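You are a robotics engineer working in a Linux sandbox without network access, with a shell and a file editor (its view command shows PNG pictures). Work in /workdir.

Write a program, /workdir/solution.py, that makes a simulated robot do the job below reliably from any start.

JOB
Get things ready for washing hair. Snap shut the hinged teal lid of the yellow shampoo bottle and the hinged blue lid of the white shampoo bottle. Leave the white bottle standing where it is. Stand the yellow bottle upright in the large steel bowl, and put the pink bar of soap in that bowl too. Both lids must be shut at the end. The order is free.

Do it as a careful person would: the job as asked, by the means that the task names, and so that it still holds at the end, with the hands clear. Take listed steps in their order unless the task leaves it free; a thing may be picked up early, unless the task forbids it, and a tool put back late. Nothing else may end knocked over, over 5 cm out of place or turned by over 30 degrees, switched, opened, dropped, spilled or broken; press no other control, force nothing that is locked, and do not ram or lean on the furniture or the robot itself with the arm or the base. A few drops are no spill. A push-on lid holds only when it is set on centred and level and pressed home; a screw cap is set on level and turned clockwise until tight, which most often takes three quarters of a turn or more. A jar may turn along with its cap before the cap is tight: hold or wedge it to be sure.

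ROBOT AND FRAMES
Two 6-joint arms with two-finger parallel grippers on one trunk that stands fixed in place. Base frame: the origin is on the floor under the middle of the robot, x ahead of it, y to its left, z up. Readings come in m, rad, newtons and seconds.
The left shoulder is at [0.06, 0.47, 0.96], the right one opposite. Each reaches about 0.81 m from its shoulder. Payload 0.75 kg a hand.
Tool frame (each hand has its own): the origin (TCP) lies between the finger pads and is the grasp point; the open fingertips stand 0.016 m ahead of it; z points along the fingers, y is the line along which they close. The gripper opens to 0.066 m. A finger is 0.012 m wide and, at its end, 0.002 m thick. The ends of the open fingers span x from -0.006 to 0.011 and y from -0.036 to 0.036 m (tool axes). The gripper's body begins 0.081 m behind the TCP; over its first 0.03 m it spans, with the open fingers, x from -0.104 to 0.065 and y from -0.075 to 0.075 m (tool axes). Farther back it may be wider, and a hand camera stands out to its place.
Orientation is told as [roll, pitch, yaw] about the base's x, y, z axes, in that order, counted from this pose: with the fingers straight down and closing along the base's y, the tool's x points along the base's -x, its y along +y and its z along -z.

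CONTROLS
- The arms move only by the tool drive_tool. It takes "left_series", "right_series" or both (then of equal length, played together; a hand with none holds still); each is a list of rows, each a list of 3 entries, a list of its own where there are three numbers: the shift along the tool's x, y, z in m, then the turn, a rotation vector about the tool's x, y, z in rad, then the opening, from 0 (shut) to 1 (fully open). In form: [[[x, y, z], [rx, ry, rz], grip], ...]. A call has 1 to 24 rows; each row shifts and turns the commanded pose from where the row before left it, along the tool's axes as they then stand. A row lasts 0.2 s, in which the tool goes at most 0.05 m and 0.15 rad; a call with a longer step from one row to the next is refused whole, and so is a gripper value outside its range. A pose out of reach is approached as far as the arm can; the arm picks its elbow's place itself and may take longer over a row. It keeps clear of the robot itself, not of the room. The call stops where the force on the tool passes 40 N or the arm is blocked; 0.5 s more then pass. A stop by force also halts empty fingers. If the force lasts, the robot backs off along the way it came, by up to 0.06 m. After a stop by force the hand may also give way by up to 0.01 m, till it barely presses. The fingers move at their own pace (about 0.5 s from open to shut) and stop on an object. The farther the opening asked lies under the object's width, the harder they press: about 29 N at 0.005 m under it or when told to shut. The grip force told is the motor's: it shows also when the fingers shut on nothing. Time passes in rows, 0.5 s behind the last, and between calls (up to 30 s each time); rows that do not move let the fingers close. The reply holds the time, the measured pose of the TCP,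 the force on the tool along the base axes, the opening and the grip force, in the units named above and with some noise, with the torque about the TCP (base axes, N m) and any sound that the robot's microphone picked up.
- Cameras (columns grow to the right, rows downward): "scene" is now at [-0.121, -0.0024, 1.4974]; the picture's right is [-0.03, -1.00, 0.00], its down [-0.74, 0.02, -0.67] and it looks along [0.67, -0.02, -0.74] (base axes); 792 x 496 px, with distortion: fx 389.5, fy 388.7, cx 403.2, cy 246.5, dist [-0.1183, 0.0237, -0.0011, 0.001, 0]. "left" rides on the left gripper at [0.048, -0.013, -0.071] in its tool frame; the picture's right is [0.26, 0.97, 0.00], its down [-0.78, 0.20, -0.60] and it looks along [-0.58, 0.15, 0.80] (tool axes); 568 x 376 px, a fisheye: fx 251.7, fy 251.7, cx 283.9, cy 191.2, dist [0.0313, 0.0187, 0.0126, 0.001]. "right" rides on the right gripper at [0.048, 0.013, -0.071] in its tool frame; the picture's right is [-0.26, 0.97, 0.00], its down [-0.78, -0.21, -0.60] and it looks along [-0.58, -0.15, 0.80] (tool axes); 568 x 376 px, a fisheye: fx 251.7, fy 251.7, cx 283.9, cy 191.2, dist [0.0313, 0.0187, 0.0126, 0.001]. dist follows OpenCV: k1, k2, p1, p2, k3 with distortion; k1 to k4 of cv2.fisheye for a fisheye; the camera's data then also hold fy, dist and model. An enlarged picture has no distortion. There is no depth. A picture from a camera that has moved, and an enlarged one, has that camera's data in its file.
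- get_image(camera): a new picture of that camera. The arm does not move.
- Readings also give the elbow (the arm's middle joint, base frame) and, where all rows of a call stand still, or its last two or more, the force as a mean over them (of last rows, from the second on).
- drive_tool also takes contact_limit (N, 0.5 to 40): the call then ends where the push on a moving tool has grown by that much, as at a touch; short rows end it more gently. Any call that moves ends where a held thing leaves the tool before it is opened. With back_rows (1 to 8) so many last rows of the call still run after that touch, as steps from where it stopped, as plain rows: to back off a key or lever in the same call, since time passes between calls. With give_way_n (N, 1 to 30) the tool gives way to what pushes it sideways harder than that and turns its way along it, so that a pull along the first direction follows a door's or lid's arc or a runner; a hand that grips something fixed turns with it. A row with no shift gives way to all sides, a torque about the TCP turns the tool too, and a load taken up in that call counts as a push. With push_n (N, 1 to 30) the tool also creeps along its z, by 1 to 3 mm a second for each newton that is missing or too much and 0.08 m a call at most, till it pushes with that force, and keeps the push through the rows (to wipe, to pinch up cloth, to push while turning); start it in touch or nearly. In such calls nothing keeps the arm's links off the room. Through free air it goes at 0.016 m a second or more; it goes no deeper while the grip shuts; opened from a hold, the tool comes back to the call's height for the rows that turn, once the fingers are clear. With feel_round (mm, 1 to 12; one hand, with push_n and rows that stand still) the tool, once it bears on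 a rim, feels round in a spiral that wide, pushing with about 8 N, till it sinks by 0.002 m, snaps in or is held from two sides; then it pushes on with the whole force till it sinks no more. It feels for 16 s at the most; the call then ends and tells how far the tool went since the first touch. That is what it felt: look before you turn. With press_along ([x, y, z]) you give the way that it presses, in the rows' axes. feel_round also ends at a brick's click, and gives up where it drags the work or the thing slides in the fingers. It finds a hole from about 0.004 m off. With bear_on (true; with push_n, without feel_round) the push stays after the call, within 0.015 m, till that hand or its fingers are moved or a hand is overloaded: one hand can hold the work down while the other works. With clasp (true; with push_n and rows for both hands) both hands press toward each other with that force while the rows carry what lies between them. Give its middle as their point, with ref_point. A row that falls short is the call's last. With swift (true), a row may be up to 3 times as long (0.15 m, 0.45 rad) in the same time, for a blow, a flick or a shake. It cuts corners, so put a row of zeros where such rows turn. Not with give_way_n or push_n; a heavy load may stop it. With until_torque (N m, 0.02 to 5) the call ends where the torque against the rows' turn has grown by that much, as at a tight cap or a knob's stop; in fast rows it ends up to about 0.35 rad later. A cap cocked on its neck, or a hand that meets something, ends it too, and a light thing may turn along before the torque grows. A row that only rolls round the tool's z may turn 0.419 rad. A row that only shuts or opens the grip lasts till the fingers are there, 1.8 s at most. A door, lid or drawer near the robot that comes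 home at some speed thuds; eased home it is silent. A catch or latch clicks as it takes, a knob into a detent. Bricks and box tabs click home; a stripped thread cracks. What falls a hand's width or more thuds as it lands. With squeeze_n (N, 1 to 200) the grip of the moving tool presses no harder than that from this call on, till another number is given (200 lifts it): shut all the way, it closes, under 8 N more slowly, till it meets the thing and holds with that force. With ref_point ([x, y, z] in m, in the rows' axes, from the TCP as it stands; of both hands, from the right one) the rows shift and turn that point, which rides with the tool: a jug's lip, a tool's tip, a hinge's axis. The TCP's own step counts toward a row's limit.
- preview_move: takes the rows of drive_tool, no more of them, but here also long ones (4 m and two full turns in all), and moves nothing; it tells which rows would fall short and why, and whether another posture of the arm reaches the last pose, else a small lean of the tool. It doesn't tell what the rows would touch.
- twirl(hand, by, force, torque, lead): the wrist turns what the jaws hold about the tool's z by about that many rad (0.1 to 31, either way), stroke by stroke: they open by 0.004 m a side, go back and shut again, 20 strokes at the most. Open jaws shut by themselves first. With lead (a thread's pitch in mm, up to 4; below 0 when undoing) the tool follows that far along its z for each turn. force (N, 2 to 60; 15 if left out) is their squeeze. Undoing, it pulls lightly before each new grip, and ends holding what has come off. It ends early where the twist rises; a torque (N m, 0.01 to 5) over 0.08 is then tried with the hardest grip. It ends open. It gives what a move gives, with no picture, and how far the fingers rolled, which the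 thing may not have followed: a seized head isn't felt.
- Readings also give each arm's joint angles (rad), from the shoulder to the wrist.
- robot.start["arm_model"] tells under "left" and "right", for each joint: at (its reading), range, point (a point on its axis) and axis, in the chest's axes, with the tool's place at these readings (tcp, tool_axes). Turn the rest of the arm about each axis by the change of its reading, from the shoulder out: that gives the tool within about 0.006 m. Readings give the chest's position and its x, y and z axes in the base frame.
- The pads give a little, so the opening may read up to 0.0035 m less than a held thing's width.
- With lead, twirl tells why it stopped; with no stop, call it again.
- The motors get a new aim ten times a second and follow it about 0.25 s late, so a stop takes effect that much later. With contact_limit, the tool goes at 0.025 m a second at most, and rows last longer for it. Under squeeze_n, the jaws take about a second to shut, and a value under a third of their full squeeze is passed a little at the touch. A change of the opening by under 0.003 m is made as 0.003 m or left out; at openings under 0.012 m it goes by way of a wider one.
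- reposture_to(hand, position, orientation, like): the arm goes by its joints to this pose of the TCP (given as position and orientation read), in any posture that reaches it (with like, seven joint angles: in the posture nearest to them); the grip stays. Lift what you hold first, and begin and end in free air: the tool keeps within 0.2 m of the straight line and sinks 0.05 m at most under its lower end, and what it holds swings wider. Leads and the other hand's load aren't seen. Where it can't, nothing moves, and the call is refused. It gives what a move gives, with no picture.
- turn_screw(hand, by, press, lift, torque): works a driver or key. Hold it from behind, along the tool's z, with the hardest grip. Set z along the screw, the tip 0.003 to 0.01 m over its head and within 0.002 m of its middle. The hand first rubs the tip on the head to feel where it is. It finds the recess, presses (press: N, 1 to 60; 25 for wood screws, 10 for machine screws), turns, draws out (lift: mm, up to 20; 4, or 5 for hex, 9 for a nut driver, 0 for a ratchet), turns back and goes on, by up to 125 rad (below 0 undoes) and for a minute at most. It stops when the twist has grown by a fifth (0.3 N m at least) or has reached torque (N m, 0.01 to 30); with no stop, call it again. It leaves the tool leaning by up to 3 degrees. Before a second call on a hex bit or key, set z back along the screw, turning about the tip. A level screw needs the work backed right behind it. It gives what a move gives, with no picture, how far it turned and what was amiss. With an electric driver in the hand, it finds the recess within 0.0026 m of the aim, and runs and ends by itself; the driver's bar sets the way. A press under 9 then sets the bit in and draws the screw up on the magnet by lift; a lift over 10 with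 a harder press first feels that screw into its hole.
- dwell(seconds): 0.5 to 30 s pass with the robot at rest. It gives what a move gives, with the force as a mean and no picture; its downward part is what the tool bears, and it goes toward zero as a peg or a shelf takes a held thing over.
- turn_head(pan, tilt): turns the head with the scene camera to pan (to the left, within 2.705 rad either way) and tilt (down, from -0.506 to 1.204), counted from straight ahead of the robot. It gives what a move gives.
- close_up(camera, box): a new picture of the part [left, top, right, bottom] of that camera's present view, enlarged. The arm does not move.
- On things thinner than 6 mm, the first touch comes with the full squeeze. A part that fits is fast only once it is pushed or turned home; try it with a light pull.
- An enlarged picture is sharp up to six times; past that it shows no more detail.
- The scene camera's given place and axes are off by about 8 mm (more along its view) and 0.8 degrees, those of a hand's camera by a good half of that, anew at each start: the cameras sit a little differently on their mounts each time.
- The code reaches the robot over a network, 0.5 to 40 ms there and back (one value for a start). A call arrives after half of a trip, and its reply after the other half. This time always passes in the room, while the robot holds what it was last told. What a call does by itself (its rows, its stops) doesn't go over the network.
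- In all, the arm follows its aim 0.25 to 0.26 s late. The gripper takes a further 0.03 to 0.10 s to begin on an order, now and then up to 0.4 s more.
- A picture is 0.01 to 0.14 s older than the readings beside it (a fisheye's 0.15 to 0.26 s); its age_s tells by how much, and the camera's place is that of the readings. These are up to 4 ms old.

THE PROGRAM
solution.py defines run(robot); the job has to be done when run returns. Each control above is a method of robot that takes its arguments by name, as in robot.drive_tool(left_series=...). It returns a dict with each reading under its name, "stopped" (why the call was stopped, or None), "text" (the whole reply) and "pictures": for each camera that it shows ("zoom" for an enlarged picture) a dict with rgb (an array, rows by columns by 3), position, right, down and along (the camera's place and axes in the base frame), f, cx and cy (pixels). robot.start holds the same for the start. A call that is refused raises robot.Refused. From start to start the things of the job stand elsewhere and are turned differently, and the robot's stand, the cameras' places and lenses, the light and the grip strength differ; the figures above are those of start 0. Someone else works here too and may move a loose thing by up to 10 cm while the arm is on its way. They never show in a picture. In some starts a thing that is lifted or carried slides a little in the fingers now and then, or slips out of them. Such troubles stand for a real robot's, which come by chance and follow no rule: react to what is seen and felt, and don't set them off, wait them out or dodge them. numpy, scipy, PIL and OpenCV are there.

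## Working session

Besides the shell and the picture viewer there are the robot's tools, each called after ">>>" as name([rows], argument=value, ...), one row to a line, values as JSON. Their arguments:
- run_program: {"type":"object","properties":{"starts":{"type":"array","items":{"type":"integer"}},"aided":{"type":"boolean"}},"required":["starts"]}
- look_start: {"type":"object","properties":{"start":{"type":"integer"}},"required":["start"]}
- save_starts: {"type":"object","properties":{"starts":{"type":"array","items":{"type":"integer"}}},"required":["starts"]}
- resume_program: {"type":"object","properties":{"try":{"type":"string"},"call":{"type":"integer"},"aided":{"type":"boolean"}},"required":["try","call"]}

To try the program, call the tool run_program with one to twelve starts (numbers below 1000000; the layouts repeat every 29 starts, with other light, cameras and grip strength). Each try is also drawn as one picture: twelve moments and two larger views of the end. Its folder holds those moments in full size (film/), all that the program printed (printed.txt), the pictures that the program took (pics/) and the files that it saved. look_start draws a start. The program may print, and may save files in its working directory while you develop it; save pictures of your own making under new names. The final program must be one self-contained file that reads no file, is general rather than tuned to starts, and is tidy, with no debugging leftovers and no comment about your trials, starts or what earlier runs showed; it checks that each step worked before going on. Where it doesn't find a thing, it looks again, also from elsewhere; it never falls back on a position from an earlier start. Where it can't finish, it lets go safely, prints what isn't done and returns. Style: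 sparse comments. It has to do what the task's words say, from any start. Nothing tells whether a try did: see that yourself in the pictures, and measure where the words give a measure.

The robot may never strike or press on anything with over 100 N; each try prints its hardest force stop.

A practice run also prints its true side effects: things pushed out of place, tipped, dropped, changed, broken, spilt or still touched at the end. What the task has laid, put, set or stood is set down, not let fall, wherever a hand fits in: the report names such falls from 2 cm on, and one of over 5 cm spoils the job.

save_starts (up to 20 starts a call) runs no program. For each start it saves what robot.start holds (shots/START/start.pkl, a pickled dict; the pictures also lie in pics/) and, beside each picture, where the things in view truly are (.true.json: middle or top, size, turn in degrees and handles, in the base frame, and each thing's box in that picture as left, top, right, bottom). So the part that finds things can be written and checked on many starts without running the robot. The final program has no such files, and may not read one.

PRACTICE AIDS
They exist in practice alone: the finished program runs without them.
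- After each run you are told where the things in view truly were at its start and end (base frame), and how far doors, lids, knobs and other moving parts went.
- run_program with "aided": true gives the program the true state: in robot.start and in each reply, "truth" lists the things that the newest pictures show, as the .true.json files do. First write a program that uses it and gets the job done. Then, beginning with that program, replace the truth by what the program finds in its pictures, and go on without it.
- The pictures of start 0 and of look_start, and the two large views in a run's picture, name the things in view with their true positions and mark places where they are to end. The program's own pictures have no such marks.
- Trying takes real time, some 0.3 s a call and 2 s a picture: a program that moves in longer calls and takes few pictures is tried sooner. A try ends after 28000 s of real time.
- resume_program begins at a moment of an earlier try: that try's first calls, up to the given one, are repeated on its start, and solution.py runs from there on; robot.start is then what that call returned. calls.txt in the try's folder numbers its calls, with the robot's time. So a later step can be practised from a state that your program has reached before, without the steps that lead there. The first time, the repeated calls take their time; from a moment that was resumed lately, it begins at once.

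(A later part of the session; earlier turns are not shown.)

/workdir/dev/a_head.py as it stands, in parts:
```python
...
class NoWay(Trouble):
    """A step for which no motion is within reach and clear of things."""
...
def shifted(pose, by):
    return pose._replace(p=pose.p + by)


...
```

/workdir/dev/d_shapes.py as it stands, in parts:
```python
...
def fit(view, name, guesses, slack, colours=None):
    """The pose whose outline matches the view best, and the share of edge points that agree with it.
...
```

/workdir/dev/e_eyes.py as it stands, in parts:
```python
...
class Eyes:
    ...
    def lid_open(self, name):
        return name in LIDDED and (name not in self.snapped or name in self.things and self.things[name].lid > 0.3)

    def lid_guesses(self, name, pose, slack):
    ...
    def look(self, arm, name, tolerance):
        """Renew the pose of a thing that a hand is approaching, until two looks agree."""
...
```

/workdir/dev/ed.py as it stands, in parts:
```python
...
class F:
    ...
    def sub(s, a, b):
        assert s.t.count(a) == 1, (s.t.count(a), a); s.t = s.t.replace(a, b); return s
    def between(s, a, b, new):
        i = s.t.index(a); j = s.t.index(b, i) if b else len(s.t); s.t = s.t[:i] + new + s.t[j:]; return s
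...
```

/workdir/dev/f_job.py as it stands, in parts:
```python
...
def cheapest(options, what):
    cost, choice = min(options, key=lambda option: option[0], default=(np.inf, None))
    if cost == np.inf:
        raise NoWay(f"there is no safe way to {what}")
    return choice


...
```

```bash
cd /workdir/dev; cat > /tmp/e.py <<'E'
from ed import F
with F('e_eyes') as f:
    f.sub('''        slack = slack or (0.015, 0.015, 0.015, 0.08, 0.08, 0.15, 0.4 if self.lid_open(name) else 0.01)
        pose, quality = fit(self.view(arm.side), name, self.lid_guesses(name, expected, slack), np.array(slack))
''', '''        slack = np.array(slack or (0.015, 0.015, 0.015, 0.08, 0.08, 0.15, 0.4 if self.lid_open(name) else 0.01))
        view, guesses = self.view(arm.side), self.lid_guesses(name, expected, slack)
        pose, quality = fit(view, name, guesses, slack)
        if quality < 0.6:
            guesses += [shifted(guess, sign * by) for guess, sign, by in product(guesses, (-1, 1), np.diag(slack[:3]))]
            pose, quality = fit(view, name, guesses, slack)
''')
with F('f_job') as f:
    f.between('def cheapest(options, what):', 'class Room:', '''def cheapest(options, what, attempt=0):
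    """The choice that costs least; for further attempts, others that are nearly as good."""
    options = sorted(options, key=lambda option: option[0])
    good = [choice for cost, choice in options if cost < options[0][0] + 0.3]
    if not good:
        raise NoWay(f"there is no safe way to {what}")
    return good[attempt % len(good)]


''')
    f.sub('''f"swing the {name}'s lid")''', '''f"swing the {name}'s lid", self.attempt)''')
    f.sub('''"take the yellow bottle")''', '''"take the yellow bottle", self.attempt)''')
    f.sub('''"stand the yellow bottle up")''', '''"stand the yellow bottle up", self.attempt)''')
    f.sub('''self.eyes.look(arm, name, 0.04), *choice)''', '''self.eyes.look(arm, name, 0.04 + 0.005 * self.attempt), *choice)''')
    f.sub('''self.eyes.look(arm, name, 0.04).lid''', '''self.eyes.look(arm, name, 0.04 + 0.005 * self.attempt).lid''')
E
cat ed.py; PYTHONPATH=. python /tmp/e.py; sed -n 10,26p f_job.py
```

```text
import contextlib
class F:
    def __init__(s, name): s.name = '/workdir/dev/' + name + '.py'; s.t = open(s.name).read()
    def sub(s, a, b):
        assert s.t.count(a) == 1, (s.t.count(a), a); s.t = s.t.replace(a, b); return s
    def between(s, a, b, new):
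        i = s.t.index(a); j = s.t.index(b, i) if b else len(s.t); s.t = s.t[:i] + new + s.t[j:]; return s
    def __enter__(s): return s
    def __exit__(s, e, *a):
        if e is None: open(s.name, 'w').write(s.t)


def cheapest(options, what, attempt=0):
    """The choice that costs least; for further attempts, others that are nearly as good."""
    options = sorted(options, key=lambda option: option[0])
    good = [choice for cost, choice in options if cost < options[0][0] + 0.3]
    if not good:
        raise NoWay(f"there is no safe way to {what}")
    return good[attempt % len(good)]


class Room:
    """The known things as obstacles, for checking and choosing motions."""

    def __init__(self, things, without=()):
        clouds = [surface(name, pose) for name, pose in things.items() if name not in without]
        self.tree = cKDTree(np.vstack(clouds + [np.zeros(3)]))
```

```bash
cd /workdir && ls dev && cat dev/build.sh && wc -l dev/*.py solution.py
```

```text
a_head.py
an3.py
an6.py
an_drift.py
an_fall.py
an_final.py
an_first.py
an_lid.py
an_moved.py
an_open.py
an_q.py
an_slip.py
an_snap.py
an_stand.py
an_tau.py
an_top.py
an_yaw.py
b_arm.py
bad.pkl
build.sh
c_view.py
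clean_v1.py
cols.py
d_shapes.py
dbg.py
dbg_proj.py
e1.py
e2.py
e3.py
e4.py
e5.py
e6.py
e7.py
e8.py
e_eyes.py
ed.py
f_job.py
finger.pkl
fitbowl.py
fitfinger.py
fitfinger2.py
fitshape.py
fitshape2.py
fitshape3.py
g_run.py
lay.py
lib0.py
load.pkl
mk_load.py
mk_place.py
mont.py
offline.py
old_b_arm.py
old_dbg.py
show.sh
t2.py
t_167.py
t_all.py
t_bottle.py
t_bowl.py
t_dark.py
t_dark2.py
t_edge.py
t_find.py
t_find2.py
t_fit.py
t_glare.py
t_glare2.py
t_jit.py
t_lay.py
t_load.py
t_load2.py
t_mask.py
t_meet.py
t_meet2.py
t_meet3.py
t_meet4.py
t_moved.py
t_multi.py
t_plan.py
t_plot.py
t_right.py
t_right2.py
t_rim.py
t_route.py
t_scene.py
t_shove.py
t_side.py
t_side2.py
t_soap.py
t_spot.py
t_stand.py
t_yaw.py
unused.py
x_aside.py
x_hook.py
x_lean.py
x_place.py
x_press.py
x_right.py
x_sweep.py
#!/bin/sh
# build.sh [dbg [table]]
cd /workdir/dev
cat a_head.py c_view.py d_shapes.py b_arm.py e_eyes.py f_job.py g_run.py > ../solution.py
[ "$1" = dbg ] && sed "s/@DROP@/$2/" dbg.py >> ../solution.py
python -c "import ast;ast.parse(open('/workdir/solution.py').read())"
   105 dev/a_head.py
    14 dev/an3.py
    15 dev/an6.py
    32 dev/an_drift.py
    13 dev/an_fall.py
    20 dev/an_final.py
    11 dev/an_first.py
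    15 dev/an_lid.py
    10 dev/an_moved.py
    22 dev/an_open.py
    12 dev/an_q.py
    15 dev/an_slip.py
    17 dev/an_snap.py
    16 dev/an_stand.py
    19 dev/an_tau.py
    16 dev/an_top.py
    14 dev/an_yaw.py
   188 dev/b_arm.py
   124 dev/c_view.py
  1350 dev/clean_v1.py
    25 dev/cols.py
   156 dev/d_shapes.py
   123 dev/dbg.py
    17 dev/dbg_proj.py
    23 dev/e1.py
    36 dev/e2.py
    19 dev/e3.py
    22 dev/e4.py
    25 dev/e5.py
    16 dev/e6.py
    13 dev/e7.py
    29 dev/e8.py
   217 dev/e_eyes.py
    10 dev/ed.py
   663 dev/f_job.py
    36 dev/fitbowl.py
    46 dev/fitfinger.py
    34 dev/fitfinger2.py
    68 dev/fitshape.py
    45 dev/fitshape2.py
    14 dev/fitshape3.py
    11 dev/g_run.py
    13 dev/lay.py
    94 dev/lib0.py
    24 dev/mk_load.py
    21 dev/mk_place.py
    11 dev/mont.py
    17 dev/offline.py
   133 dev/old_b_arm.py
    15 dev/old_dbg.py
    13 dev/t2.py
    14 dev/t_167.py
    21 dev/t_all.py
    14 dev/t_bottle.py
    12 dev/t_bowl.py
    22 dev/t_dark.py
    11 dev/t_dark2.py
    11 dev/t_edge.py
     9 dev/t_find.py
    24 dev/t_find2.py
    23 dev/t_fit.py
    30 dev/t_glare.py
    20 dev/t_glare2.py
    27 dev/t_jit.py
     7 dev/t_lay.py
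    13 dev/t_load.py
     7 dev/t_load2.py
     8 dev/t_mask.py
    15 dev/t_meet.py
    17 dev/t_meet2.py
    21 dev/t_meet3.py
    12 dev/t_meet4.py
    20 dev/t_moved.py
    19 dev/t_multi.py
    10 dev/t_plan.py
    12 dev/t_plot.py
    13 dev/t_right.py
    21 dev/t_right2.py
    13 dev/t_rim.py
    21 dev/t_route.py
     9 dev/t_scene.py
    14 dev/t_shove.py
    13 dev/t_side.py
    12 dev/t_side2.py
    19 dev/t_soap.py
     5 dev/t_spot.py
    16 dev/t_stand.py
    21 dev/t_yaw.py
    14 dev/unused.py
    11 dev/x_aside.py
    12 dev/x_hook.py
    25 dev/x_lean.py
    23 dev/x_place.py
     9 dev/x_press.py
    10 dev/x_right.py
    15 dev/x_sweep.py
  1581 solution.py
  6293 total
```

```bash
cd /workdir && dev/build.sh dbg && cat dev/a_head.py dev/c_view.py dev/d_shapes.py dev/b_arm.py
```

```text
"""Snap both shampoo lids shut, then put the soap and the yellow bottle into the steel bowl."""
from collections import Counter, namedtuple
from contextlib import suppress
from functools import partial
from itertools import product

import cv2
import numpy as np
from scipy.optimize import least_squares
from scipy.spatial import cKDTree
from scipy.spatial.transform import Rotation

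X, Y, UP = np.eye(3)
DOWN_POSE = np.diag([-1.0, 1.0, -1.0])
TABLE = 0.85
BOWL_FLOOR = TABLE + 0.004
RIM = TABLE + 0.125
OVER_RIM = RIM + 0.03
BOTTLE_HEIGHT = 0.195
OPENING = 0.066
WRIST = 0.2
REACH = 0.588
LOADED_REACH = 0.576
FALLEN = 0.35
HANDOVER_COST = 0.9
LIDDED = ("white bottle", "yellow bottle")
TRIES = 5

Pose = namedtuple("Pose", "p R lid", defaults=[0.0])


class Trouble(Exception):
    """A step that cannot be carried out as things stand."""


class ForceStop(Trouble):
    """A move that the force limit cut short."""


class NoWay(Trouble):
    """A step for which no motion is within reach and clear of things."""


def norm(v):
    return np.linalg.norm(v, axis=-1)


def unit(v):
    return np.asarray(v, float) / norm(v)[..., None]


def rot(v):
    return cv2.Rodrigues(np.asarray(v, float))[0]


def rotvec(R):
    return Rotation.from_matrix(R).as_rotvec()


def heading(azimuth):
    return np.stack([np.cos(azimuth), np.sin(azimuth), 0 * azimuth], -1)


def bearing(v):
    return np.arctan2(v[1], v[0])


def wrap(angle, period=2 * np.pi):
    return (angle + period / 2) % period - period / 2


def aim(azimuth, tilt, roll=0.0):
    """Tool axes for fingers that lean from straight down by tilt towards azimuth."""
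    return rot(azimuth * UP) @ rot(-tilt * Y) @ DOWN_POSE @ rot(roll * UP)


def put(points, frame):
    return np.asarray(points) @ frame.R.T + frame.p


def compose(frame, pose):
    return Pose(put(pose.p, frame), frame.R @ pose.R, pose.lid)


def inverse(pose):
    return Pose(-pose.R.T @ pose.p, pose.R.T)


def shifted(pose, by):
    return pose._replace(p=pose.p + by)


def backed(pose, distance):
    return shifted(pose, -distance * pose.R[:, 2])


def level(pose):
    """The same place and heading, upright."""
    return pose._replace(R=rot(bearing(pose.R[:, 0]) * UP))


def lean(pose):
    return np.arccos(np.clip(pose.R[2, 2], -1, 1))


# Hue range in degrees, least saturation and least brightness, after white balance.
COLOURS = {"yellow": (38, 62, 0.45, 0.10), "teal": (158, 202, 0.20, 0.03),
           "blue": (210, 235, 0.33, 0.10), "pink": (322, 358, 0.17, 0.10)}


class View:
    """A picture with its camera."""

    def __init__(self, picture, shift=0.0, bowl=None):
        self.bowl = bowl
        self.position = np.array(picture["position"], float) + shift
        self.axes = Rotation.from_matrix([picture[k] for k in ("right", "down", "along")]).as_matrix()
        f = picture["f"]
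        self.K = np.array([[f, 0, picture["cx"]], [0, picture.get("fy", f), picture["cy"]], [0, 0, 1]], float)
        self.dist = np.array(picture.get("dist", np.zeros(5)), float)
        self.fisheye = picture.get("model") == "fisheye"
        rgb = cv2.GaussianBlur(picture["rgb"].astype(np.float32) / 255, (0, 0), 0.8)
        self.size = np.array(rgb.shape[1::-1])
        top, low = rgb.max(2), rgb.min(2)
        grey = rgb[(top > 0.25) & (top < 0.97) & (low > 0.72 * top)]
        cast = np.median(grey / grey.mean(1, keepdims=True), 0) if len(grey) > 500 else np.ones(3)
        self.rgb = rgb / cast.astype(np.float32)
        self.hsv = cv2.cvtColor(self.rgb, cv2.COLOR_RGB2HSV)

    def project(self, points):
        x, y, z = np.moveaxis((points - self.position) @ self.axes.T, -1, 0)
        k = self.dist
        if self.fisheye:
            r = np.hypot(x, y) + 1e-9
            t = np.arctan2(r, z)
            gain = t * np.polyval([k[3], k[2], k[1], k[0], 1], t * t) / r
            u, v = x * gain, y * gain
        else:
            x, y = x / np.maximum(z, 1e-3), y / np.maximum(z, 1e-3)
            r2 = x * x + y * y
            gain = np.polyval([k[4], k[1], k[0], 1], r2) + 2 * k[2] * y + 2 * k[3] * x
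            u, v = x * gain + k[3] * r2, y * gain + k[2] * r2
        return np.stack([u, v], -1) * np.diag(self.K)[:2] + self.K[:2, 2]

    def rays(self, pixels):
        model = cv2.fisheye if self.fisheye else cv2
        flat = model.undistortPoints(np.reshape(pixels, (-1, 1, 2)).astype(float), self.K, self.dist)[:, 0]
        rays = np.c_[flat, np.ones(len(flat))] @ self.axes
        return rays / np.linalg.norm(rays, axis=1, keepdims=True)

    def at_height(self, pixels, z):
        rays = self.rays(pixels)
        return self.position + rays * ((z - self.position[2]) / np.minimum(rays[:, 2:], -0.02))

    def scale(self, point):
        """Pixels to a metre at that point."""
        return self.K[0, 0] / np.linalg.norm(point - self.position)

    def sample(self, image, pixels):
        pixels = pixels.astype(np.float32)
        return cv2.remap(image, pixels[..., 0], pixels[..., 1], cv2.INTER_LINEAR, borderMode=cv2.BORDER_REPLICATE)

    def mask(self, colour):
        low, high, saturation, value = COLOURS[colour]
        h, s, v = cv2.split(self.hsv)
        mask = ((h > low) & (h < high) & (s > saturation) & (v > value)).astype(np.uint8)
        square = np.ones((3, 3), np.uint8)
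        return cv2.morphologyEx(cv2.morphologyEx(mask, cv2.MORPH_CLOSE, square), cv2.MORPH_OPEN, square)

    def blobs(self, colour):
        """Middles and areas of the patches of a colour, largest first."""
        _, _, stats, middles = cv2.connectedComponentsWithStats(self.mask(colour))
        return [(middles[i], stats[i, 4]) for i in 1 + np.argsort(-stats[1:, 4])]

    def outline(self, colour, point, radius, count=160):
        """Rays to the edges of the patches of a colour that lie about a point."""
        mask = self.mask(colour)
        soft = cv2.GaussianBlur(mask.astype(np.float32), (0, 0), 1.5)
        slope = np.dstack(np.gradient(soft)[::-1])
        toward = point - self.position
        reach = np.cos(np.arctan(radius / np.linalg.norm(toward)))
        pieces = [c[:, 0] for c in cv2.findContours(mask, cv2.RETR_EXTERNAL, cv2.CHAIN_APPROX_NONE)[0]
                  if cv2.contourArea(c) > (0.008 * self.scale(point)) ** 2]
        pieces = [c for c in pieces if (self.rays(c) @ unit(toward)).max() > reach]
        if not pieces:
            return np.zeros((0, 3))
        largest = max(map(cv2.contourArea, pieces))
        edge = np.vstack([c for c in pieces if cv2.contourArea(c) > 0.2 * largest])
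        edge = edge[np.all((edge > 4) & (edge < self.size - 5), axis=1)]
        if len(edge) < 12:
            return np.zeros((0, 3))
        edge = edge[np.linspace(0, len(edge) - 1, min(count, len(edge))).astype(int)]
        out = -slope[edge[:, 1], edge[:, 0]]
        out /= np.linalg.norm(out, axis=1, keepdims=True) + 1e-9
        steps = np.arange(-3, 4.01, 0.5)
        profile = self.sample(self.rgb, edge[:, None] + steps[:, None] * out[:, None])
        change = np.linalg.norm(np.diff(profile, axis=1), axis=2) ** 3 + 1e-12
        offset = change @ (steps[1:] - 0.25) / change.sum(1)
        edge = edge + offset[:, None] * out
        free = profile[:, -1].max(1) > min(0.16, 0.4 * np.median(profile[:, 0].max(1)))
        if self.bowl:
            free &= np.abs(norm(self.at_height(edge, RIM) - self.bowl.p) - 0.125) > 0.009
        return self.rays(edge)[free]

    def edge_scores(self, wire, shifts, blur, signed):
        """How well a wire of short segments lies on edges of the picture, for each shift of it."""
        light = cv2.GaussianBlur(np.log(self.rgb.mean(2) + 0.05), (0, 0), blur)
        pixels = self.project(wire[:, 0] + shifts[:, None])
        along = unit(self.project(wire[:, 1] + shifts[:, None]) - pixels)
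        slope = self.sample(np.dstack(np.gradient(light)[::-1]) * blur, pixels)
        across = slope[..., 1] * along[..., 0] - slope[..., 0] * along[..., 1]
        strength = (0.4 * across if signed else np.abs(across)) - 0.5 * np.abs(np.sum(slope * along, -1))
        return np.tanh(strength / 0.06).mean(1)

    def align(self, wire, spread, signed=False):
        """The shift that lays a wire on the picture's edges, and its score."""
        middle = wire.mean((0, 1))
        along = unit(middle - self.position)
        across = unit(np.cross(self.axes[1], along))
        depth = 1 if signed else 3
        grid = np.array(list(product(range(-4, 5), repeat=3))) @ [across, np.cross(along, across), depth * along]
        shift, step = np.zeros(3), spread / 4
        while step > 0.0002:
            shifts = shift + step * grid
            scores = self.edge_scores(wire, shifts, max(0.8, 0.5 * step * self.scale(middle)), signed)
            shift, step = shifts[scores.argmax()], step / 2.5
        return shift, scores.max()


def slab(*rings):
    """Corners of a convex body from its rings: height, half length, half width, squareness."""
    circle = heading(np.linspace(0, 2 * np.pi, 32, endpoint=False))[:, :2]
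    return np.vstack([np.c_[np.sign(circle) * np.abs(circle) ** (2 / n) * [a, b], np.full(32, z)]
                      for z, a, b, n in rings])


def block(low, high, spacing=0.015):
    return np.array(list(product(*[np.linspace(a, b, int((b - a) / spacing) + 2) for a, b in zip(low, high)])))


def skin(corners):
    """Points all over a slab, some 8 mm apart."""
    rings = corners.reshape(-1, 32, 3)
    rings = np.concatenate([[rings[0] * [0, 0, 1]], rings, [rings[-1] * [0, 0, 1]]])
    return np.vstack([np.linspace(a, b, int(norm(b - a).max() / 0.008) + 2).reshape(-1, 3)
                      for a, b in zip(rings, rings[1:])])


def ring(radius, z=0.0, count=72):
    angle = np.linspace(0, 2 * np.pi, count, endpoint=False)
    return radius * heading(angle[:, None] + [0, 0.01]) + z * UP


# A bottle's frame lies in the top of its cap; its x points from the hinge to the lid's tab.
HINGE = np.array([-0.021, 0, 0.001])
CAP = slab((-0.015, 0.0202, 0.0202, 2), (0, 0.0202, 0.0202, 2))
LID = slab((-0.0016, 0.0202, 0.0202, 2), (0.0083, 0.0202, 0.0202, 2))
TAB = block((0.015, -0.0068, 0.0007), (0.0241, 0.0068, 0.0034))
SHOULDER = (-0.0403, 0.0196, 0.031, 2.4)
BODY = slab((-0.194, 0.016, 0.029, 2.8), (-0.1886, 0.0216, 0.0375, 2.8), (-0.0556, 0.0216, 0.0375, 2.8),
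            (-0.0477, 0.0201, 0.0361, 2.8), SHOULDER)
NECK = slab(SHOULDER, (-0.016, 0.016, 0.016, 2))
SOAP = slab(*[(0.003 * np.sign(a) + 0.012 * np.sin(a), 0.031 + 0.012 * np.cos(a), 0.015 + 0.012 * np.cos(a), 3.6)
              for a in np.radians([-90, -65, -35, -1, 1, 35, 65, 90])])
# The bowl's frame lies in the middle of its rim.
RIM_WIRE = np.vstack([ring(0.1297), ring(0.1225, -0.0035)])
BOWL = np.vstack([ring(0.1228 * np.cos(a), -0.0117 - 0.1228 * np.sin(a), 120)[:, 0]
                  for a in np.linspace(-0.07, 1.1, 24)] + [ring(0.13, 0, 120)[:, 0]])
# The outline of an open finger as its hand's camera sees it.
FINGER_EDGE = np.array([[0.0134, 0.0495, -0.012], [0.0088, 0.0336, 0.0164],
                        [-0.0008, 0.0331, 0.0152], [-0.0179, 0.0379, -0.03]])
FINGER_WIRE = np.array([(a + (b - a) * (part + np.array([[0], [0.01 * side]]))) * [1, side, 1]
                        for side in (-1, 1) for a, b in zip(FINGER_EDGE, FINGER_EDGE[1:])
                        for part in np.linspace(0.1, 0.9, 10)])
PAD = np.array([0.003, 0.0, 0.0])
GRIP_WIDTH = {"soap": 0.053, "yellow bottle": 0.04}
COLOURS_OF = {"white bottle": ("blue",), "yellow bottle": ("teal", "yellow"), "soap": ("pink",)}


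def parts(colour, pose):
    """The convex parts of that colour, in the base frame."""
    if colour in ("pink", "yellow"):
        return [put(part, pose) for part in ([SOAP] if colour == "pink" else [BODY, NECK])]
    swing = Pose(HINGE, rot(-pose.lid * Y))
    return [put(part, pose) for part in (CAP, put(LID - HINGE, swing), put(TAB - HINGE, swing))]


def surface(name, pose):
    if name == "bowl":
        return put(BOWL, pose)
    if name == "soap":
        return put(skin(SOAP), pose)
    lid = put(np.vstack([skin(LID), TAB]) - HINGE, Pose(HINGE, rot(-pose.lid * Y)))
    return put(np.vstack([skin(BODY), skin(NECK), skin(CAP), lid]), pose)


def hand_points(sign):
    """Fingers, slide, cameras and wrist of a hand, in its tool frame."""
    fingers = [(0.003 + x * (0.005 + 0.021 * s), side * (0.033 + y * (0.002 + 0.024 * min(s, 0.8))), 0.016 - 0.071 * s)
               for s in np.linspace(0, 1, 8) for x in (-1, 0, 1) for y in (0, 1) for side in (-1, 1)]
    camera = [(x, y - 0.013 * sign, z) for y in (-0.01, 0, 0.01) for x, z in
              ((0.045, -0.078), (0.058, -0.066), (0.068, -0.078), (0.056, -0.091))]
    return np.vstack([fingers, camera, block((-0.028, -0.075, -0.111), (0.03, 0.075, -0.081)),
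                      block((-0.112, -0.024, -0.15), (-0.05, 0.024, -0.1)),
                      block((-0.035, -0.04, -0.24), (0.035, 0.04, -0.12), 0.02)])


def rise_needed(points, bowl, margin=0.0):
    """How far points must be raised to keep that margin over the bowl."""
    radius = norm((points - bowl.p)[..., :2]) + margin
    inside = np.maximum(BOWL_FLOOR, RIM - 0.0117 - np.sqrt(np.maximum(0.1228 ** 2 - radius ** 2, 0)))
    ground = np.select([radius < 0.1228, radius < 0.14 + 2 * margin], [inside, RIM], TABLE)
    return np.max(ground + bowl.p[2] - RIM + margin - points[..., 2], axis=-1)


def outside(points, corners):
    """Signed distance of plane points from the convex hull of corners."""
    hull = corners[cv2.convexHull(corners.astype(np.float32), returnPoints=False)[:, 0]]
    side = np.roll(hull, -1, 0) - hull
    normal = side[:, ::-1] * [1, -1] / (norm(side)[:, None] + 1e-12)
    return (points @ normal.T - np.sum(hull * normal, 1)).max(1)


def fit(view, name, guesses, slack, colours=None):
    """The pose whose outline matches the view best, and the share of edge points that agree with it.

    slack tells how far a guess may be off: three shifts, three turns and the lid's angle.
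    """
    def flat(vectors, frame):
        local = vectors @ frame
        return local[:, :2] / np.maximum(local[:, 2:], 0.005)

    sightings = []
    for colour in colours or COLOURS_OF[name]:
        corners = np.vstack([part for guess in guesses for part in parts(colour, guess)])
        middle = (corners.min(0) + corners.max(0)) / 2
        along, depth = unit(middle - view.position), norm(middle - view.position)
        across = unit(np.cross(view.axes[1], along))
        frame = np.c_[across, np.cross(along, across), along]
        rays = view.outline(colour, middle, 0.6 * norm(corners - middle).max() + slack[0])
        edge = flat(rays[rays @ along > 0.3], frame)
        if len(edge) >= 20 and colour in ("pink", "yellow"):
            edge = edge[depth * outside(edge, edge) > -0.002]
        if len(edge) >= 20 and colour == "yellow" and view.fisheye:
            # From close by, an edge that faces the foot is that of the label.
            cap, below = flat(put([0 * UP, -0.06 * UP], guesses[0]) - view.position, frame)
            edge = edge[depth * outside(edge + 0.01 / depth * unit(below - cap), edge) < 0.005]
        if len(edge) >= 20:
            sightings.append((colour, frame, depth, edge))
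    if not sightings:
        return None, 0.0

    def gaps(pose):
        return np.concatenate([depth * np.min([outside(edge, flat(part - view.position, frame))
                                               for part in parts(colour, pose)], 0)
                               for colour, frame, depth, edge in sightings])

    def moved(guess, x):
        x = x * slack
        return Pose(guess.p + x[:3], rot(x[3:6]) @ guess.R, abs(guess.lid + x[6]))

    def residuals(x, guess, width):
        gap = gaps(moved(guess, x)) / width
        if view.fisheye and name in LIDDED:
            # An edge well inside the outline is that of a glare or a finger.
            gap = np.maximum(gap, 2 * np.tanh(gap / 2))
        return np.r_[np.sign(gap) * np.sqrt(np.log1p(gap ** 2) * 40 * len(sightings) / len(gap)), x]

    def refined(guess, x, width):
        result = least_squares(residuals, x, args=(guess, width), max_nfev=10, ftol=1e-3)
        if view.fisheye:
            return result.cost, guess, result.x
        # With no finger in front of it, a lid must lie where the picture shows its colour.
        middle = parts(COLOURS_OF[name][0], moved(guess, result.x))[0 if name == "soap" else 1]
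        middle = 0.6 * middle + 0.4 * middle.mean(0)
        return result.cost - 25 * view.sample(mask, view.project(middle)[None]).mean(), guess, result.x

    mask = view.mask(COLOURS_OF[name][0])
    tries = [(0, guess, np.zeros(7)) for guess in guesses]
    for width, keep in ((0.008, 5), (0.0025, 3), (0.0008, 1)):
        tries = sorted((refined(guess, x, width) for _, guess, x in tries), key=lambda tried: tried[0])[:keep]
    pose = moved(*tries[0][1:])
    return pose, np.mean(np.abs(gaps(pose)) < 0.0016)


class Arm:
    """One arm: its kinematics, and moves that lead the joints through their friction."""

    def __init__(self, robot, side):
        self.robot, self.side = robot, side
        self.sign = 1 if side == "left" else -1
        model, chest = robot.start["arm_model"][side], np.array(robot.start["chest position"])
        self.used = [i for i, (low, high) in enumerate(model["range"]) if high > low]
        self.q0 = np.array(model["at"])[self.used]
        self.low, self.high = np.array(model["range"])[self.used].T
        self.points = np.array(model["point"])[self.used] + chest
        self.axes = unit(np.array(model["axis"])[self.used])
        self.tool0 = Pose(model["tcp"] + chest, Rotation.from_matrix(np.transpose(model["tool_axes"])).as_matrix())
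        self.shoulder = self.points[1]
        self.body = hand_points(self.sign)
        self.grip, self.heard = 1.0, ""
        self.holds, self.held, self.taken_at, self.sag = None, None, None, 0.0
        self.read(robot.start)
        self.command, self.lead = self.q, np.zeros(6)

    def read(self, reply):
        turned = Rotation.from_euler("xyz", reply[self.side + "_orientation"]).as_matrix()
        self.pose = Pose(np.array(reply[self.side + "_position"]), turned @ DOWN_POSE)
        self.opening = reply[self.side + "_opening"]
        self.force = np.array(reply[self.side + "_force"])
        self.heard += str(reply.get("heard") or "")
        self.q = self.solve(self.pose, np.array(reply[self.side + "_joint angles"])[self.used])[0]

    def chain(self, q):
        """The tool's pose, and each joint's axis and place."""
        R, t, axes, points = np.eye(3), np.zeros(3), [], []
        for axis, point, turn in zip(self.axes, self.points, q - self.q0):
            axes.append(R @ axis)
            points.append(R @ point + t)
            R = R @ rot(axis * turn)
            t = points[-1] - R @ point
        return compose(Pose(t, R), self.tool0), np.array(axes), np.array(points)

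    def tool(self, q):
        return self.chain(q)[0]

    def solve(self, goal, q):
        for _ in range(40):
            tool, axes, points = self.chain(q)
            error = np.r_[goal.p - tool.p, WRIST * rotvec(goal.R @ tool.R.T)]
            if norm(error) < 1e-4:
                break
            J = np.vstack([np.cross(axes, tool.p - points).T, WRIST * axes.T])
            step = np.linalg.solve(J.T @ J + 2e-5 * np.eye(6), J.T @ error)
            q = np.clip(q + step * min(1.0, 0.4 / np.abs(step).max()), self.low, self.high)
        return q, norm(error)

    def stretch(self, pose):
        return norm(backed(pose, WRIST).p - self.shoulder)

    def azimuth(self, point):
        return bearing(point - self.shoulder)

    def reachable(self, pose, reach=REACH):
        """The pose, drawn in level towards the shoulder if it lies too far out."""
        wrist = backed(pose, WRIST).p - self.shoulder
        excess = norm(wrist[:2]) - np.sqrt(max(0, (reach - 0.001) ** 2 - wrist[2] ** 2))
        return shifted(pose, -max(0, excess) * heading(bearing(wrist)))

    def posture(self, pose):
        """Joint angles for a pose, with the forearm rolled least; None if out of reach."""
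        if not 0.2 < self.stretch(pose) < REACH + 0.008:
            return None
        wrist = backed(pose, WRIST).p
        q = np.array([-self.sign * self.azimuth(wrist), 0, 1.2, 0, 0, 0])
        for _ in range(7):
            straight, axes, points = self.chain(q)
            J = np.cross(axes[:3], points[4] - points[:3]).T
            q[:3] += np.clip(np.linalg.solve(J, wrist - points[4]), -0.5, 0.5)
        a, b, c = Rotation.from_matrix(straight.R.T @ pose.R @ rot(1e-4 * Y)).as_euler("ZYZ")
        signs = np.sign(np.sum(axes[3:] * straight.R.T[[2, 1, 2]], 1))
        both = [np.r_[q[:3], wrap(signs * angles)] for angles in ((a, b, c), (a + np.pi, -b, c + np.pi))]
        both = [q for q in both if np.all((q > self.low + 0.1) & (q < self.high - 0.1))]
        return min(both, key=lambda q: q[3] ** 2 + 0.7 * q[5] ** 2, default=None)

    def straight(self, way, q, step=0.03, turn=0.11):
        """Joint angles along straight lines through the poses of way."""
        track, last = [], self.tool(q)
        for goal in way:
            swing = rotvec(goal.R @ last.R.T)
            count = int(max(norm(goal.p - last.p) / step, norm(swing) / turn)) + 1
            for part in np.arange(1, count + 1) / count:
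                q, miss = self.solve(Pose(last.p + part * (goal.p - last.p), rot(part * swing) @ last.R), q)
                if miss > 0.003:
                    raise Trouble(f"the {self.side} arm cannot reach there")
                track.append(q)
            last = goal
        return track

    def jointwise(self, postures, step):
        """Joint angles along straight lines in joint space."""
        track, last = [], self.q
        for q in postures:
            count = np.max(np.abs(q - last) / [step / 0.7, step / 0.7, step / 0.5, 0.14, 0.11, 0.14])
            track += list(np.linspace(last, q, int(np.ceil(count)) + 1)[1:])
            last = q
        return track or [last]

    def friction(self, q):
        """Each joint's sag and the half-width of its dead band."""
        tool, _, points = self.chain(q)
        levers = (np.array([points[2], points[4], tool.p]) - self.shoulder) @ heading(self.azimuth(points[4]))
        lever = levers @ [0.35, 0.4, 0.25]
        return (np.array([0, 40 * lever, 0, 0, 3, 0]) / 1000,
                np.array([3.5, 10.5 + 23 * lever, 8.5, 4.5, 5, 4.5]) / 1000)

    def send(self, commands, leeway=0.12):
        """Drive the commanded pose through these joint angles; the hand must stay within leeway of it."""
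        rows, places, (p, R, _) = [], [], self.tool(self.command)
        for goal in map(self.tool, commands):
            swing = rotvec(R.T @ goal.R)
            count = int(max(norm(goal.p - p) / 0.048, norm(swing) / 0.145)) + 1
            places += list(np.linspace(p, goal.p, count + 1)[1:])
            for _ in range(count):
                rows.append([(R.T @ (goal.p - p) / count).tolist(), (swing / count).tolist(), self.grip])
                R = R @ rot(swing / count)
            p = goal.p
        for first in range(0, len(rows), 24):
            reply = self.robot.drive_tool(**{self.side + "_series": rows[first:first + 24]})
            self.read(reply)
            stopped = reply["stopped"]
            if stopped or norm(self.pose.p - places[first:first + 24][-1]) > leeway:
                sag, band = self.friction(self.q)
                self.command, self.lead = self.q, np.clip(sag / band, -1, 1)
                kind = ForceStop if "force" in str(stopped) else Trouble
                raise kind(f"the {self.side} arm did not get there: {stopped or 'it fell short'}")
        self.command = commands[-1]

    def lead_along(self, track, touching):
        commands, last, lead = [], self.q, self.lead
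        for i, q in enumerate(track):
            ahead = track[min(i + 1, len(track) - 1)] - last
            lead = np.where(np.abs(ahead) > 0.002, np.sign(ahead), lead)
            sag, band = self.friction(q)
            if i == 0 and np.any(np.abs(lead - self.lead)[:3] > 0.5) and not touching:
                commands.append(self.q - sag + 0.9 * lead * band)
            commands.append(q - sag + lead * band)
            last = q
        self.lead = lead
        self.send(commands + commands[-1:], 0.06)
        if not touching:
            self.command = self.q - sag + lead * band

    def follow(self, track, touching=False):
        """Drive along a track. Friction alone can trip the force stop; so go on slowly while that gets ahead."""
        stops = []
        while True:
            try:
                return self.lead_along(track, touching)
            except ForceStop:
                if self.q[2] > 1.3 or any(norm(self.pose.p - stop) < 0.008 for stop in stops):
                    raise
                stops.append(self.pose.p)
                passed = np.argmin(norm(np.array(track) - self.q))
                track = self.jointwise(track[min(passed + 1, len(track) - 1):], 0.008)

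    def move(self, *way, step=0.03, within=None, touching=False):
        """Straight moves through the poses; with within, the last is corrected until it is that near."""
        self.follow(self.straight(way, self.q, step), touching)
        for _ in range(2):
            if within and norm(self.pose.p - way[-1].p) > within:
                self.follow(self.straight(way[-1:], self.q, step))

    def nudge(self, by, turn=0 * UP):
        """Shift and turn the commanded pose, whatever the hand bears on."""
        p, R, _ = self.tool(self.command)
        self.send([self.solve(Pose(p + by, rot(turn) @ R), self.command)[0]])

    def settle(self, depth):
        """Sink in small steps until the hand bears on something; tells whether it does."""
        floor, stalls = self.pose.p[2] - depth, 0
        while stalls < 2 and self.pose.p[2] > floor:
            before = self.pose.p[2]
            with suppress(ForceStop):
                self.nudge(-0.0035 * UP)
            stalls = stalls + 1 if before - self.pose.p[2] < 0.0012 else 0
        return stalls == 2

    def set_grip(self, grip):
        self.grip = grip
        self.send([self.command] * 3)
```

```bash
cd /workdir && cat dev/e_eyes.py dev/g_run.py
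```

```text
def turned_round(pose):
    return pose._replace(R=pose.R @ rot(np.pi * UP))


def hunches(name, view, pixel):
    """Groups of poses that a patch of a thing's colour may stand for, each with its slack and its handicap."""
    least = view.fisheye * np.array([0, 0, 0.02, 0.1, 0.1, 0, 0])
    if name == "soap":
        p = view.at_height(pixel, TABLE + 0.022)[0] - 0.005 * UP
        guesses = [Pose(p, rot(yaw * UP)) for yaw in np.arange(4) * np.pi / 4]
        yield guesses, np.maximum(least, [0.03, 0.03, 0.004, 0.1, 0.1, 1, 0.01]), 0
        return
    p = view.at_height(pixel, TABLE + BOTTLE_HEIGHT + 0.006)[0] - 0.005 * UP
    guesses = [Pose(p, rot(yaw * UP), lid) for yaw in np.arange(8) * np.pi / 4 for lid in (0.1, 1.8)]
    yield guesses, np.maximum(least, [0.03, 0.03, 0.004, 0.03, 0.015, 1, 0.5]), 0
    bodies = view.blobs("yellow")[:3]
    if name != "yellow bottle" or not bodies:
        return
    # It may lie on the table or lean on the bowl; leaning along the line of sight, it looks much as if it stood.
    for cap_height, body_heights, spread, handicap in ((0.022, [0.022], 0.003, 0.05), (0.16, [0.05, 0.11], 0.02, 0.15)):
        cap, guesses = view.at_height(pixel, TABLE + cap_height)[0], []
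        for (body, _), height in product(bodies, body_heights):
            axis = unit(cap - view.at_height(body, TABLE + height)[0])
            R = rot(np.arccos(axis[2]) * unit(np.cross(UP, axis))) @ rot(bearing(axis) * UP)
            guesses += [Pose(cap, R @ rot(turn * UP), lid) for turn in (0, np.pi) for lid in (0.1, 1.8)]
        yield guesses, np.maximum(least, [0.03, 0.03, spread, 10 * spread, 10 * spread, 0.3, 0.5]), handicap


class Eyes:
    """Finds the things, and keeps their last known poses."""

    def __init__(self, robot, arms):
        self.robot = robot
        self.arms = {arm.side: arm for arm in arms}
        self.things = {}
        self.scene_shift, self.trust = np.zeros(3), 1.0
        self.touched, self.swung, self.snapped = {}, set(), set()
        self.mounts = {side: (np.zeros(3), 0.5) for side in self.arms}
        for side, picture in robot.start["pictures"].items():
            if side in self.arms:
                self.check_mount(self.arms[side], picture)

    def check_mount(self, arm, picture):
        """Learn from the open fingertips where the hand's camera really sits."""
        if arm.opening > OPENING - 0.001:
            shift, score = View(picture).align(put(FINGER_WIRE, arm.pose), 0.014, signed=True)
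            if score > self.mounts[arm.side][1]:
                self.mounts[arm.side] = (-arm.pose.R.T @ shift, score)

    def view(self, camera, box=None):
        reply = self.robot.get_image(camera=camera) if box is None else self.robot.close_up(camera=camera, box=box)
        picture = reply["pictures"][camera if box is None else "zoom"]
        if camera == "scene":
            return View(picture, self.scene_shift, self.things.get("bowl"))
        arm = self.arms[camera]
        if box is None and self.mounts[camera][1] < 0.8:
            self.check_mount(arm, picture)
        return View(picture, arm.pose.R @ self.mounts[camera][0])

    def zoom(self, camera, view, points, margin):
        pixels, margin = view.project(points), margin * view.scale(points.mean(0))
        box = np.r_[np.maximum(pixels.min(0) - margin, 0), np.minimum(pixels.max(0) + margin, view.size - 1)]
        if np.any(box[2:] - box[:2] < 12):
            return view
        return self.view(camera, box.astype(int).tolist())

    def in_bowl(self, name):
        if name not in self.things or "bowl" not in self.things:
            return False
        return bool(norm((self.things[name].p - self.things["bowl"].p)[:2]) < 0.075)

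    def lid_open(self, name):
        return name in LIDDED and (name not in self.snapped or name in self.things and self.things[name].lid > 0.3)

    def lid_guesses(self, name, pose, slack):
        if slack[6] < 0.1:
            return [pose]
        guesses = [pose._replace(lid=lid) for lid in (0.1, 0.9, 1.8)]
        if pose.lid < 0.1 and name not in self.swung:
            # A lid that looked shut has not shown on which side its hinge is.
            guesses.append(turned_round(guesses[-1]))
        return guesses

    def rim_places(self, view):
        """Places where the bowl's rim may be, the likeliest first."""
        if "bowl" in self.things:
            yield self.things["bowl"].p
        sheets = [np.array(list(product(np.arange(0.2, 0.85, 0.006), np.arange(-0.5, 0.5, 0.006), [RIM + dz])))
                  for dz in (-0.012, 0, 0.012)]
        places = np.vstack(sheets)
        scores = np.concatenate([view.edge_scores(ring(0.126), sheet, 1.5, False) for sheet in sheets])
        for _ in range(3):
            best = places[scores.argmax()]
            yield best
            scores[norm(places - best) < 0.04] = -1

    def find_bowl(self, camera, view):
        """Locate the rim; as its height is known, that also corrects the scene camera."""
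        for middle in self.rim_places(view):
            shift, score = view.align(RIM_WIRE + middle, 0.012)
            if score < 0.4:
                continue
            close = self.zoom(camera, view, RIM_WIRE[:, 0] + middle + shift, 0.015)
            finer, score = close.align(RIM_WIRE + middle + shift, 0.008)
            middle = middle + shift + finer
            correction = (RIM - middle[2]) * UP
            if score > 0.42 and norm(correction) < 0.04:
                if camera == "scene":
                    self.scene_shift = self.scene_shift + correction
                    view.position += correction
                return Pose(middle + correction, np.eye(3))
        return None

    def find(self, name, camera, view):
        """Search a view for a thing on the table or in the bowl."""
        known, blobs, fits = self.things.get(name), view.blobs(COLOURS_OF[name][0])[:4], [(None, 0.55)]
        if name == "soap" and self.in_bowl(name):
            # The rim and the bottle may leave no more than a glimpse of it.
            inside = [(pixel, area) for pixel, area in blobs
                      if norm((view.at_height(pixel, TABLE + 0.022)[0] - self.things["bowl"].p)[:2]) < 0.11]
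            if inside:
                blobs, fits = inside, [(known, 0.8)]
        for pixel, area in blobs:
            for guesses, slack, handicap in hunches(name, view, pixel):
                p = guesses[0].p
                if area < (0.016 * view.scale(p)) ** 2 or not (0.15 < p[0] < 0.85 and abs(p[1]) < 0.7):
                    continue
                earlier = []
                if known and norm(known.p - p) < 0.06:
                    earlier = self.lid_guesses(name, shifted(known, (p - known.p) * UP), slack)
                outline = np.vstack([part for colour in COLOURS_OF[name] for part in parts(colour, guesses[0])])
                close = self.zoom(camera, view, outline, 0.045)
                for some in filter(None, (earlier, earlier + guesses)):
                    pose, quality = fit(close, name, some, slack)
                    if quality - handicap > 0.85:
                        return pose
                    fits.append((pose, quality - handicap))
            pose = max(fits, key=lambda found: found[1])[0]
            if pose:
                return pose
        return None

    def survey(self, names, camera="scene"):
        """Look for things with a camera; returns those that were not found."""
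        view, found = self.view(camera), []
        for name in names:
            pose = self.find_bowl(camera, view) if name == "bowl" else self.find(name, camera, view)
            if pose and name == "bowl" and self.in_bowl("soap"):
                self.things["soap"] = shifted(self.things["soap"], pose.p - self.things["bowl"].p)
            if pose and name in self.swung and name in self.things and pose.lid < 0.7:
                pose = turned_round(pose) if pose.R[:, 0] @ self.things[name].R[:, 0] < -0.7 else pose
            if pose:
                self.things[name] = pose
                found.append(name)
        if camera == "scene":
            self.reconcile(found)
        return [name for name in names if name not in found]

    def reconcile(self, found):
        """Correct the scene camera by the places where a hand has just touched things."""
        for name in self.touched.keys() & found:
            error = (self.touched[name].p - self.things[name].p) * [1, 1, 0]
            if norm(error) < 0.05 * self.trust:
                self.scene_shift = self.scene_shift + self.trust * error
                self.things.update({other: shifted(self.things[other], self.trust * error) for other in found})
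                self.trust = 0.5
        self.touched.clear()

    def measure(self, arm, name, expected, slack=None):
        """The pose of a thing near a hand, by that hand's camera."""
        slack = np.array(slack or (0.015, 0.015, 0.015, 0.08, 0.08, 0.15, 0.4 if self.lid_open(name) else 0.01))
        view, guesses = self.view(arm.side), self.lid_guesses(name, expected, slack)
        pose, quality = fit(view, name, guesses, slack)
        if quality < 0.6:
            guesses += [shifted(guess, sign * by) for guess, sign, by in product(guesses, (-1, 1), np.diag(slack[:3]))]
            pose, quality = fit(view, name, guesses, slack)
        if quality < (0.45 if name in LIDDED else 0.6):
            raise Trouble(f"the {arm.side} hand does not see the {name}")
        if name in LIDDED and not self.lid_open(name) and lean(expected) < FALLEN:
            # From close by, a shut bottle's outline does not tell its heading.
            return pose._replace(R=pose.R @ rot((bearing(expected.R[:, 0]) - bearing(pose.R[:, 0])) * UP))
        return pose

    def sight(self, arm, name):
        """Measure a thing anew. A standing bottle seems to lean as far as the hand is askew; allow for that."""
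        last = self.things[name]
        if name not in LIDDED or lean(last) > FALLEN:
            return self.measure(arm, name, last)
        pose = self.measure(arm, name, level(last))
        return shifted(pose, 0.8 * np.cross(np.cross(pose.R[:, 2], UP), pose.p - arm.pose.p))

    def measure_load(self, arm, sag, turn=0.05):
        """Measure the bottle over the bowl with the scene camera, so that both share its errors."""
        view, expected = self.view("scene"), shifted(compose(arm.pose, arm.held), -sag * UP)
        close = self.zoom("scene", view, surface(arm.holds, expected), 0.04)
        slack = np.array([0.006, 0.006, 0.004, turn, turn, 0.1, 0.01])
        pose, quality = fit(close, arm.holds, [expected], slack, ["yellow"])
        arm.held = compose(inverse(arm.pose), pose if quality > 0.6 else expected)

    def check_bowl(self):
        expected = self.things["bowl"]
        if self.survey(["bowl"]) or norm(self.things["bowl"].p - expected.p) > 0.02:
            raise Trouble("the bowl is not where it was")

    def look(self, arm, name, tolerance):
        """Renew the pose of a thing that a hand is approaching, until two looks agree."""
        first = self.things[name]
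        for _ in range(3):
            last = self.things[name]
            pose = self.things[name] = self.sight(arm, name)
            if norm((pose.p - first.p)[:2]) > tolerance:
                break
            if norm((pose.p - last.p)[:2]) < 0.005:
                return pose
        raise Trouble(f"the {name} is not where it was")


def run(robot):
    job = Job(robot)
    robot.turn_head(pan=0, tilt=0.8)
    for _ in range(8 * TRIES):
        try:
            if not job.work():
                break
        except (Trouble, robot.Refused, ValueError, cv2.error) as trouble:
            print("Trouble:", trouble)
    left = [what for what, _, _ in job.steps_left()]
    print("Not done: " + "; ".join(left) if left else "Done.")
```

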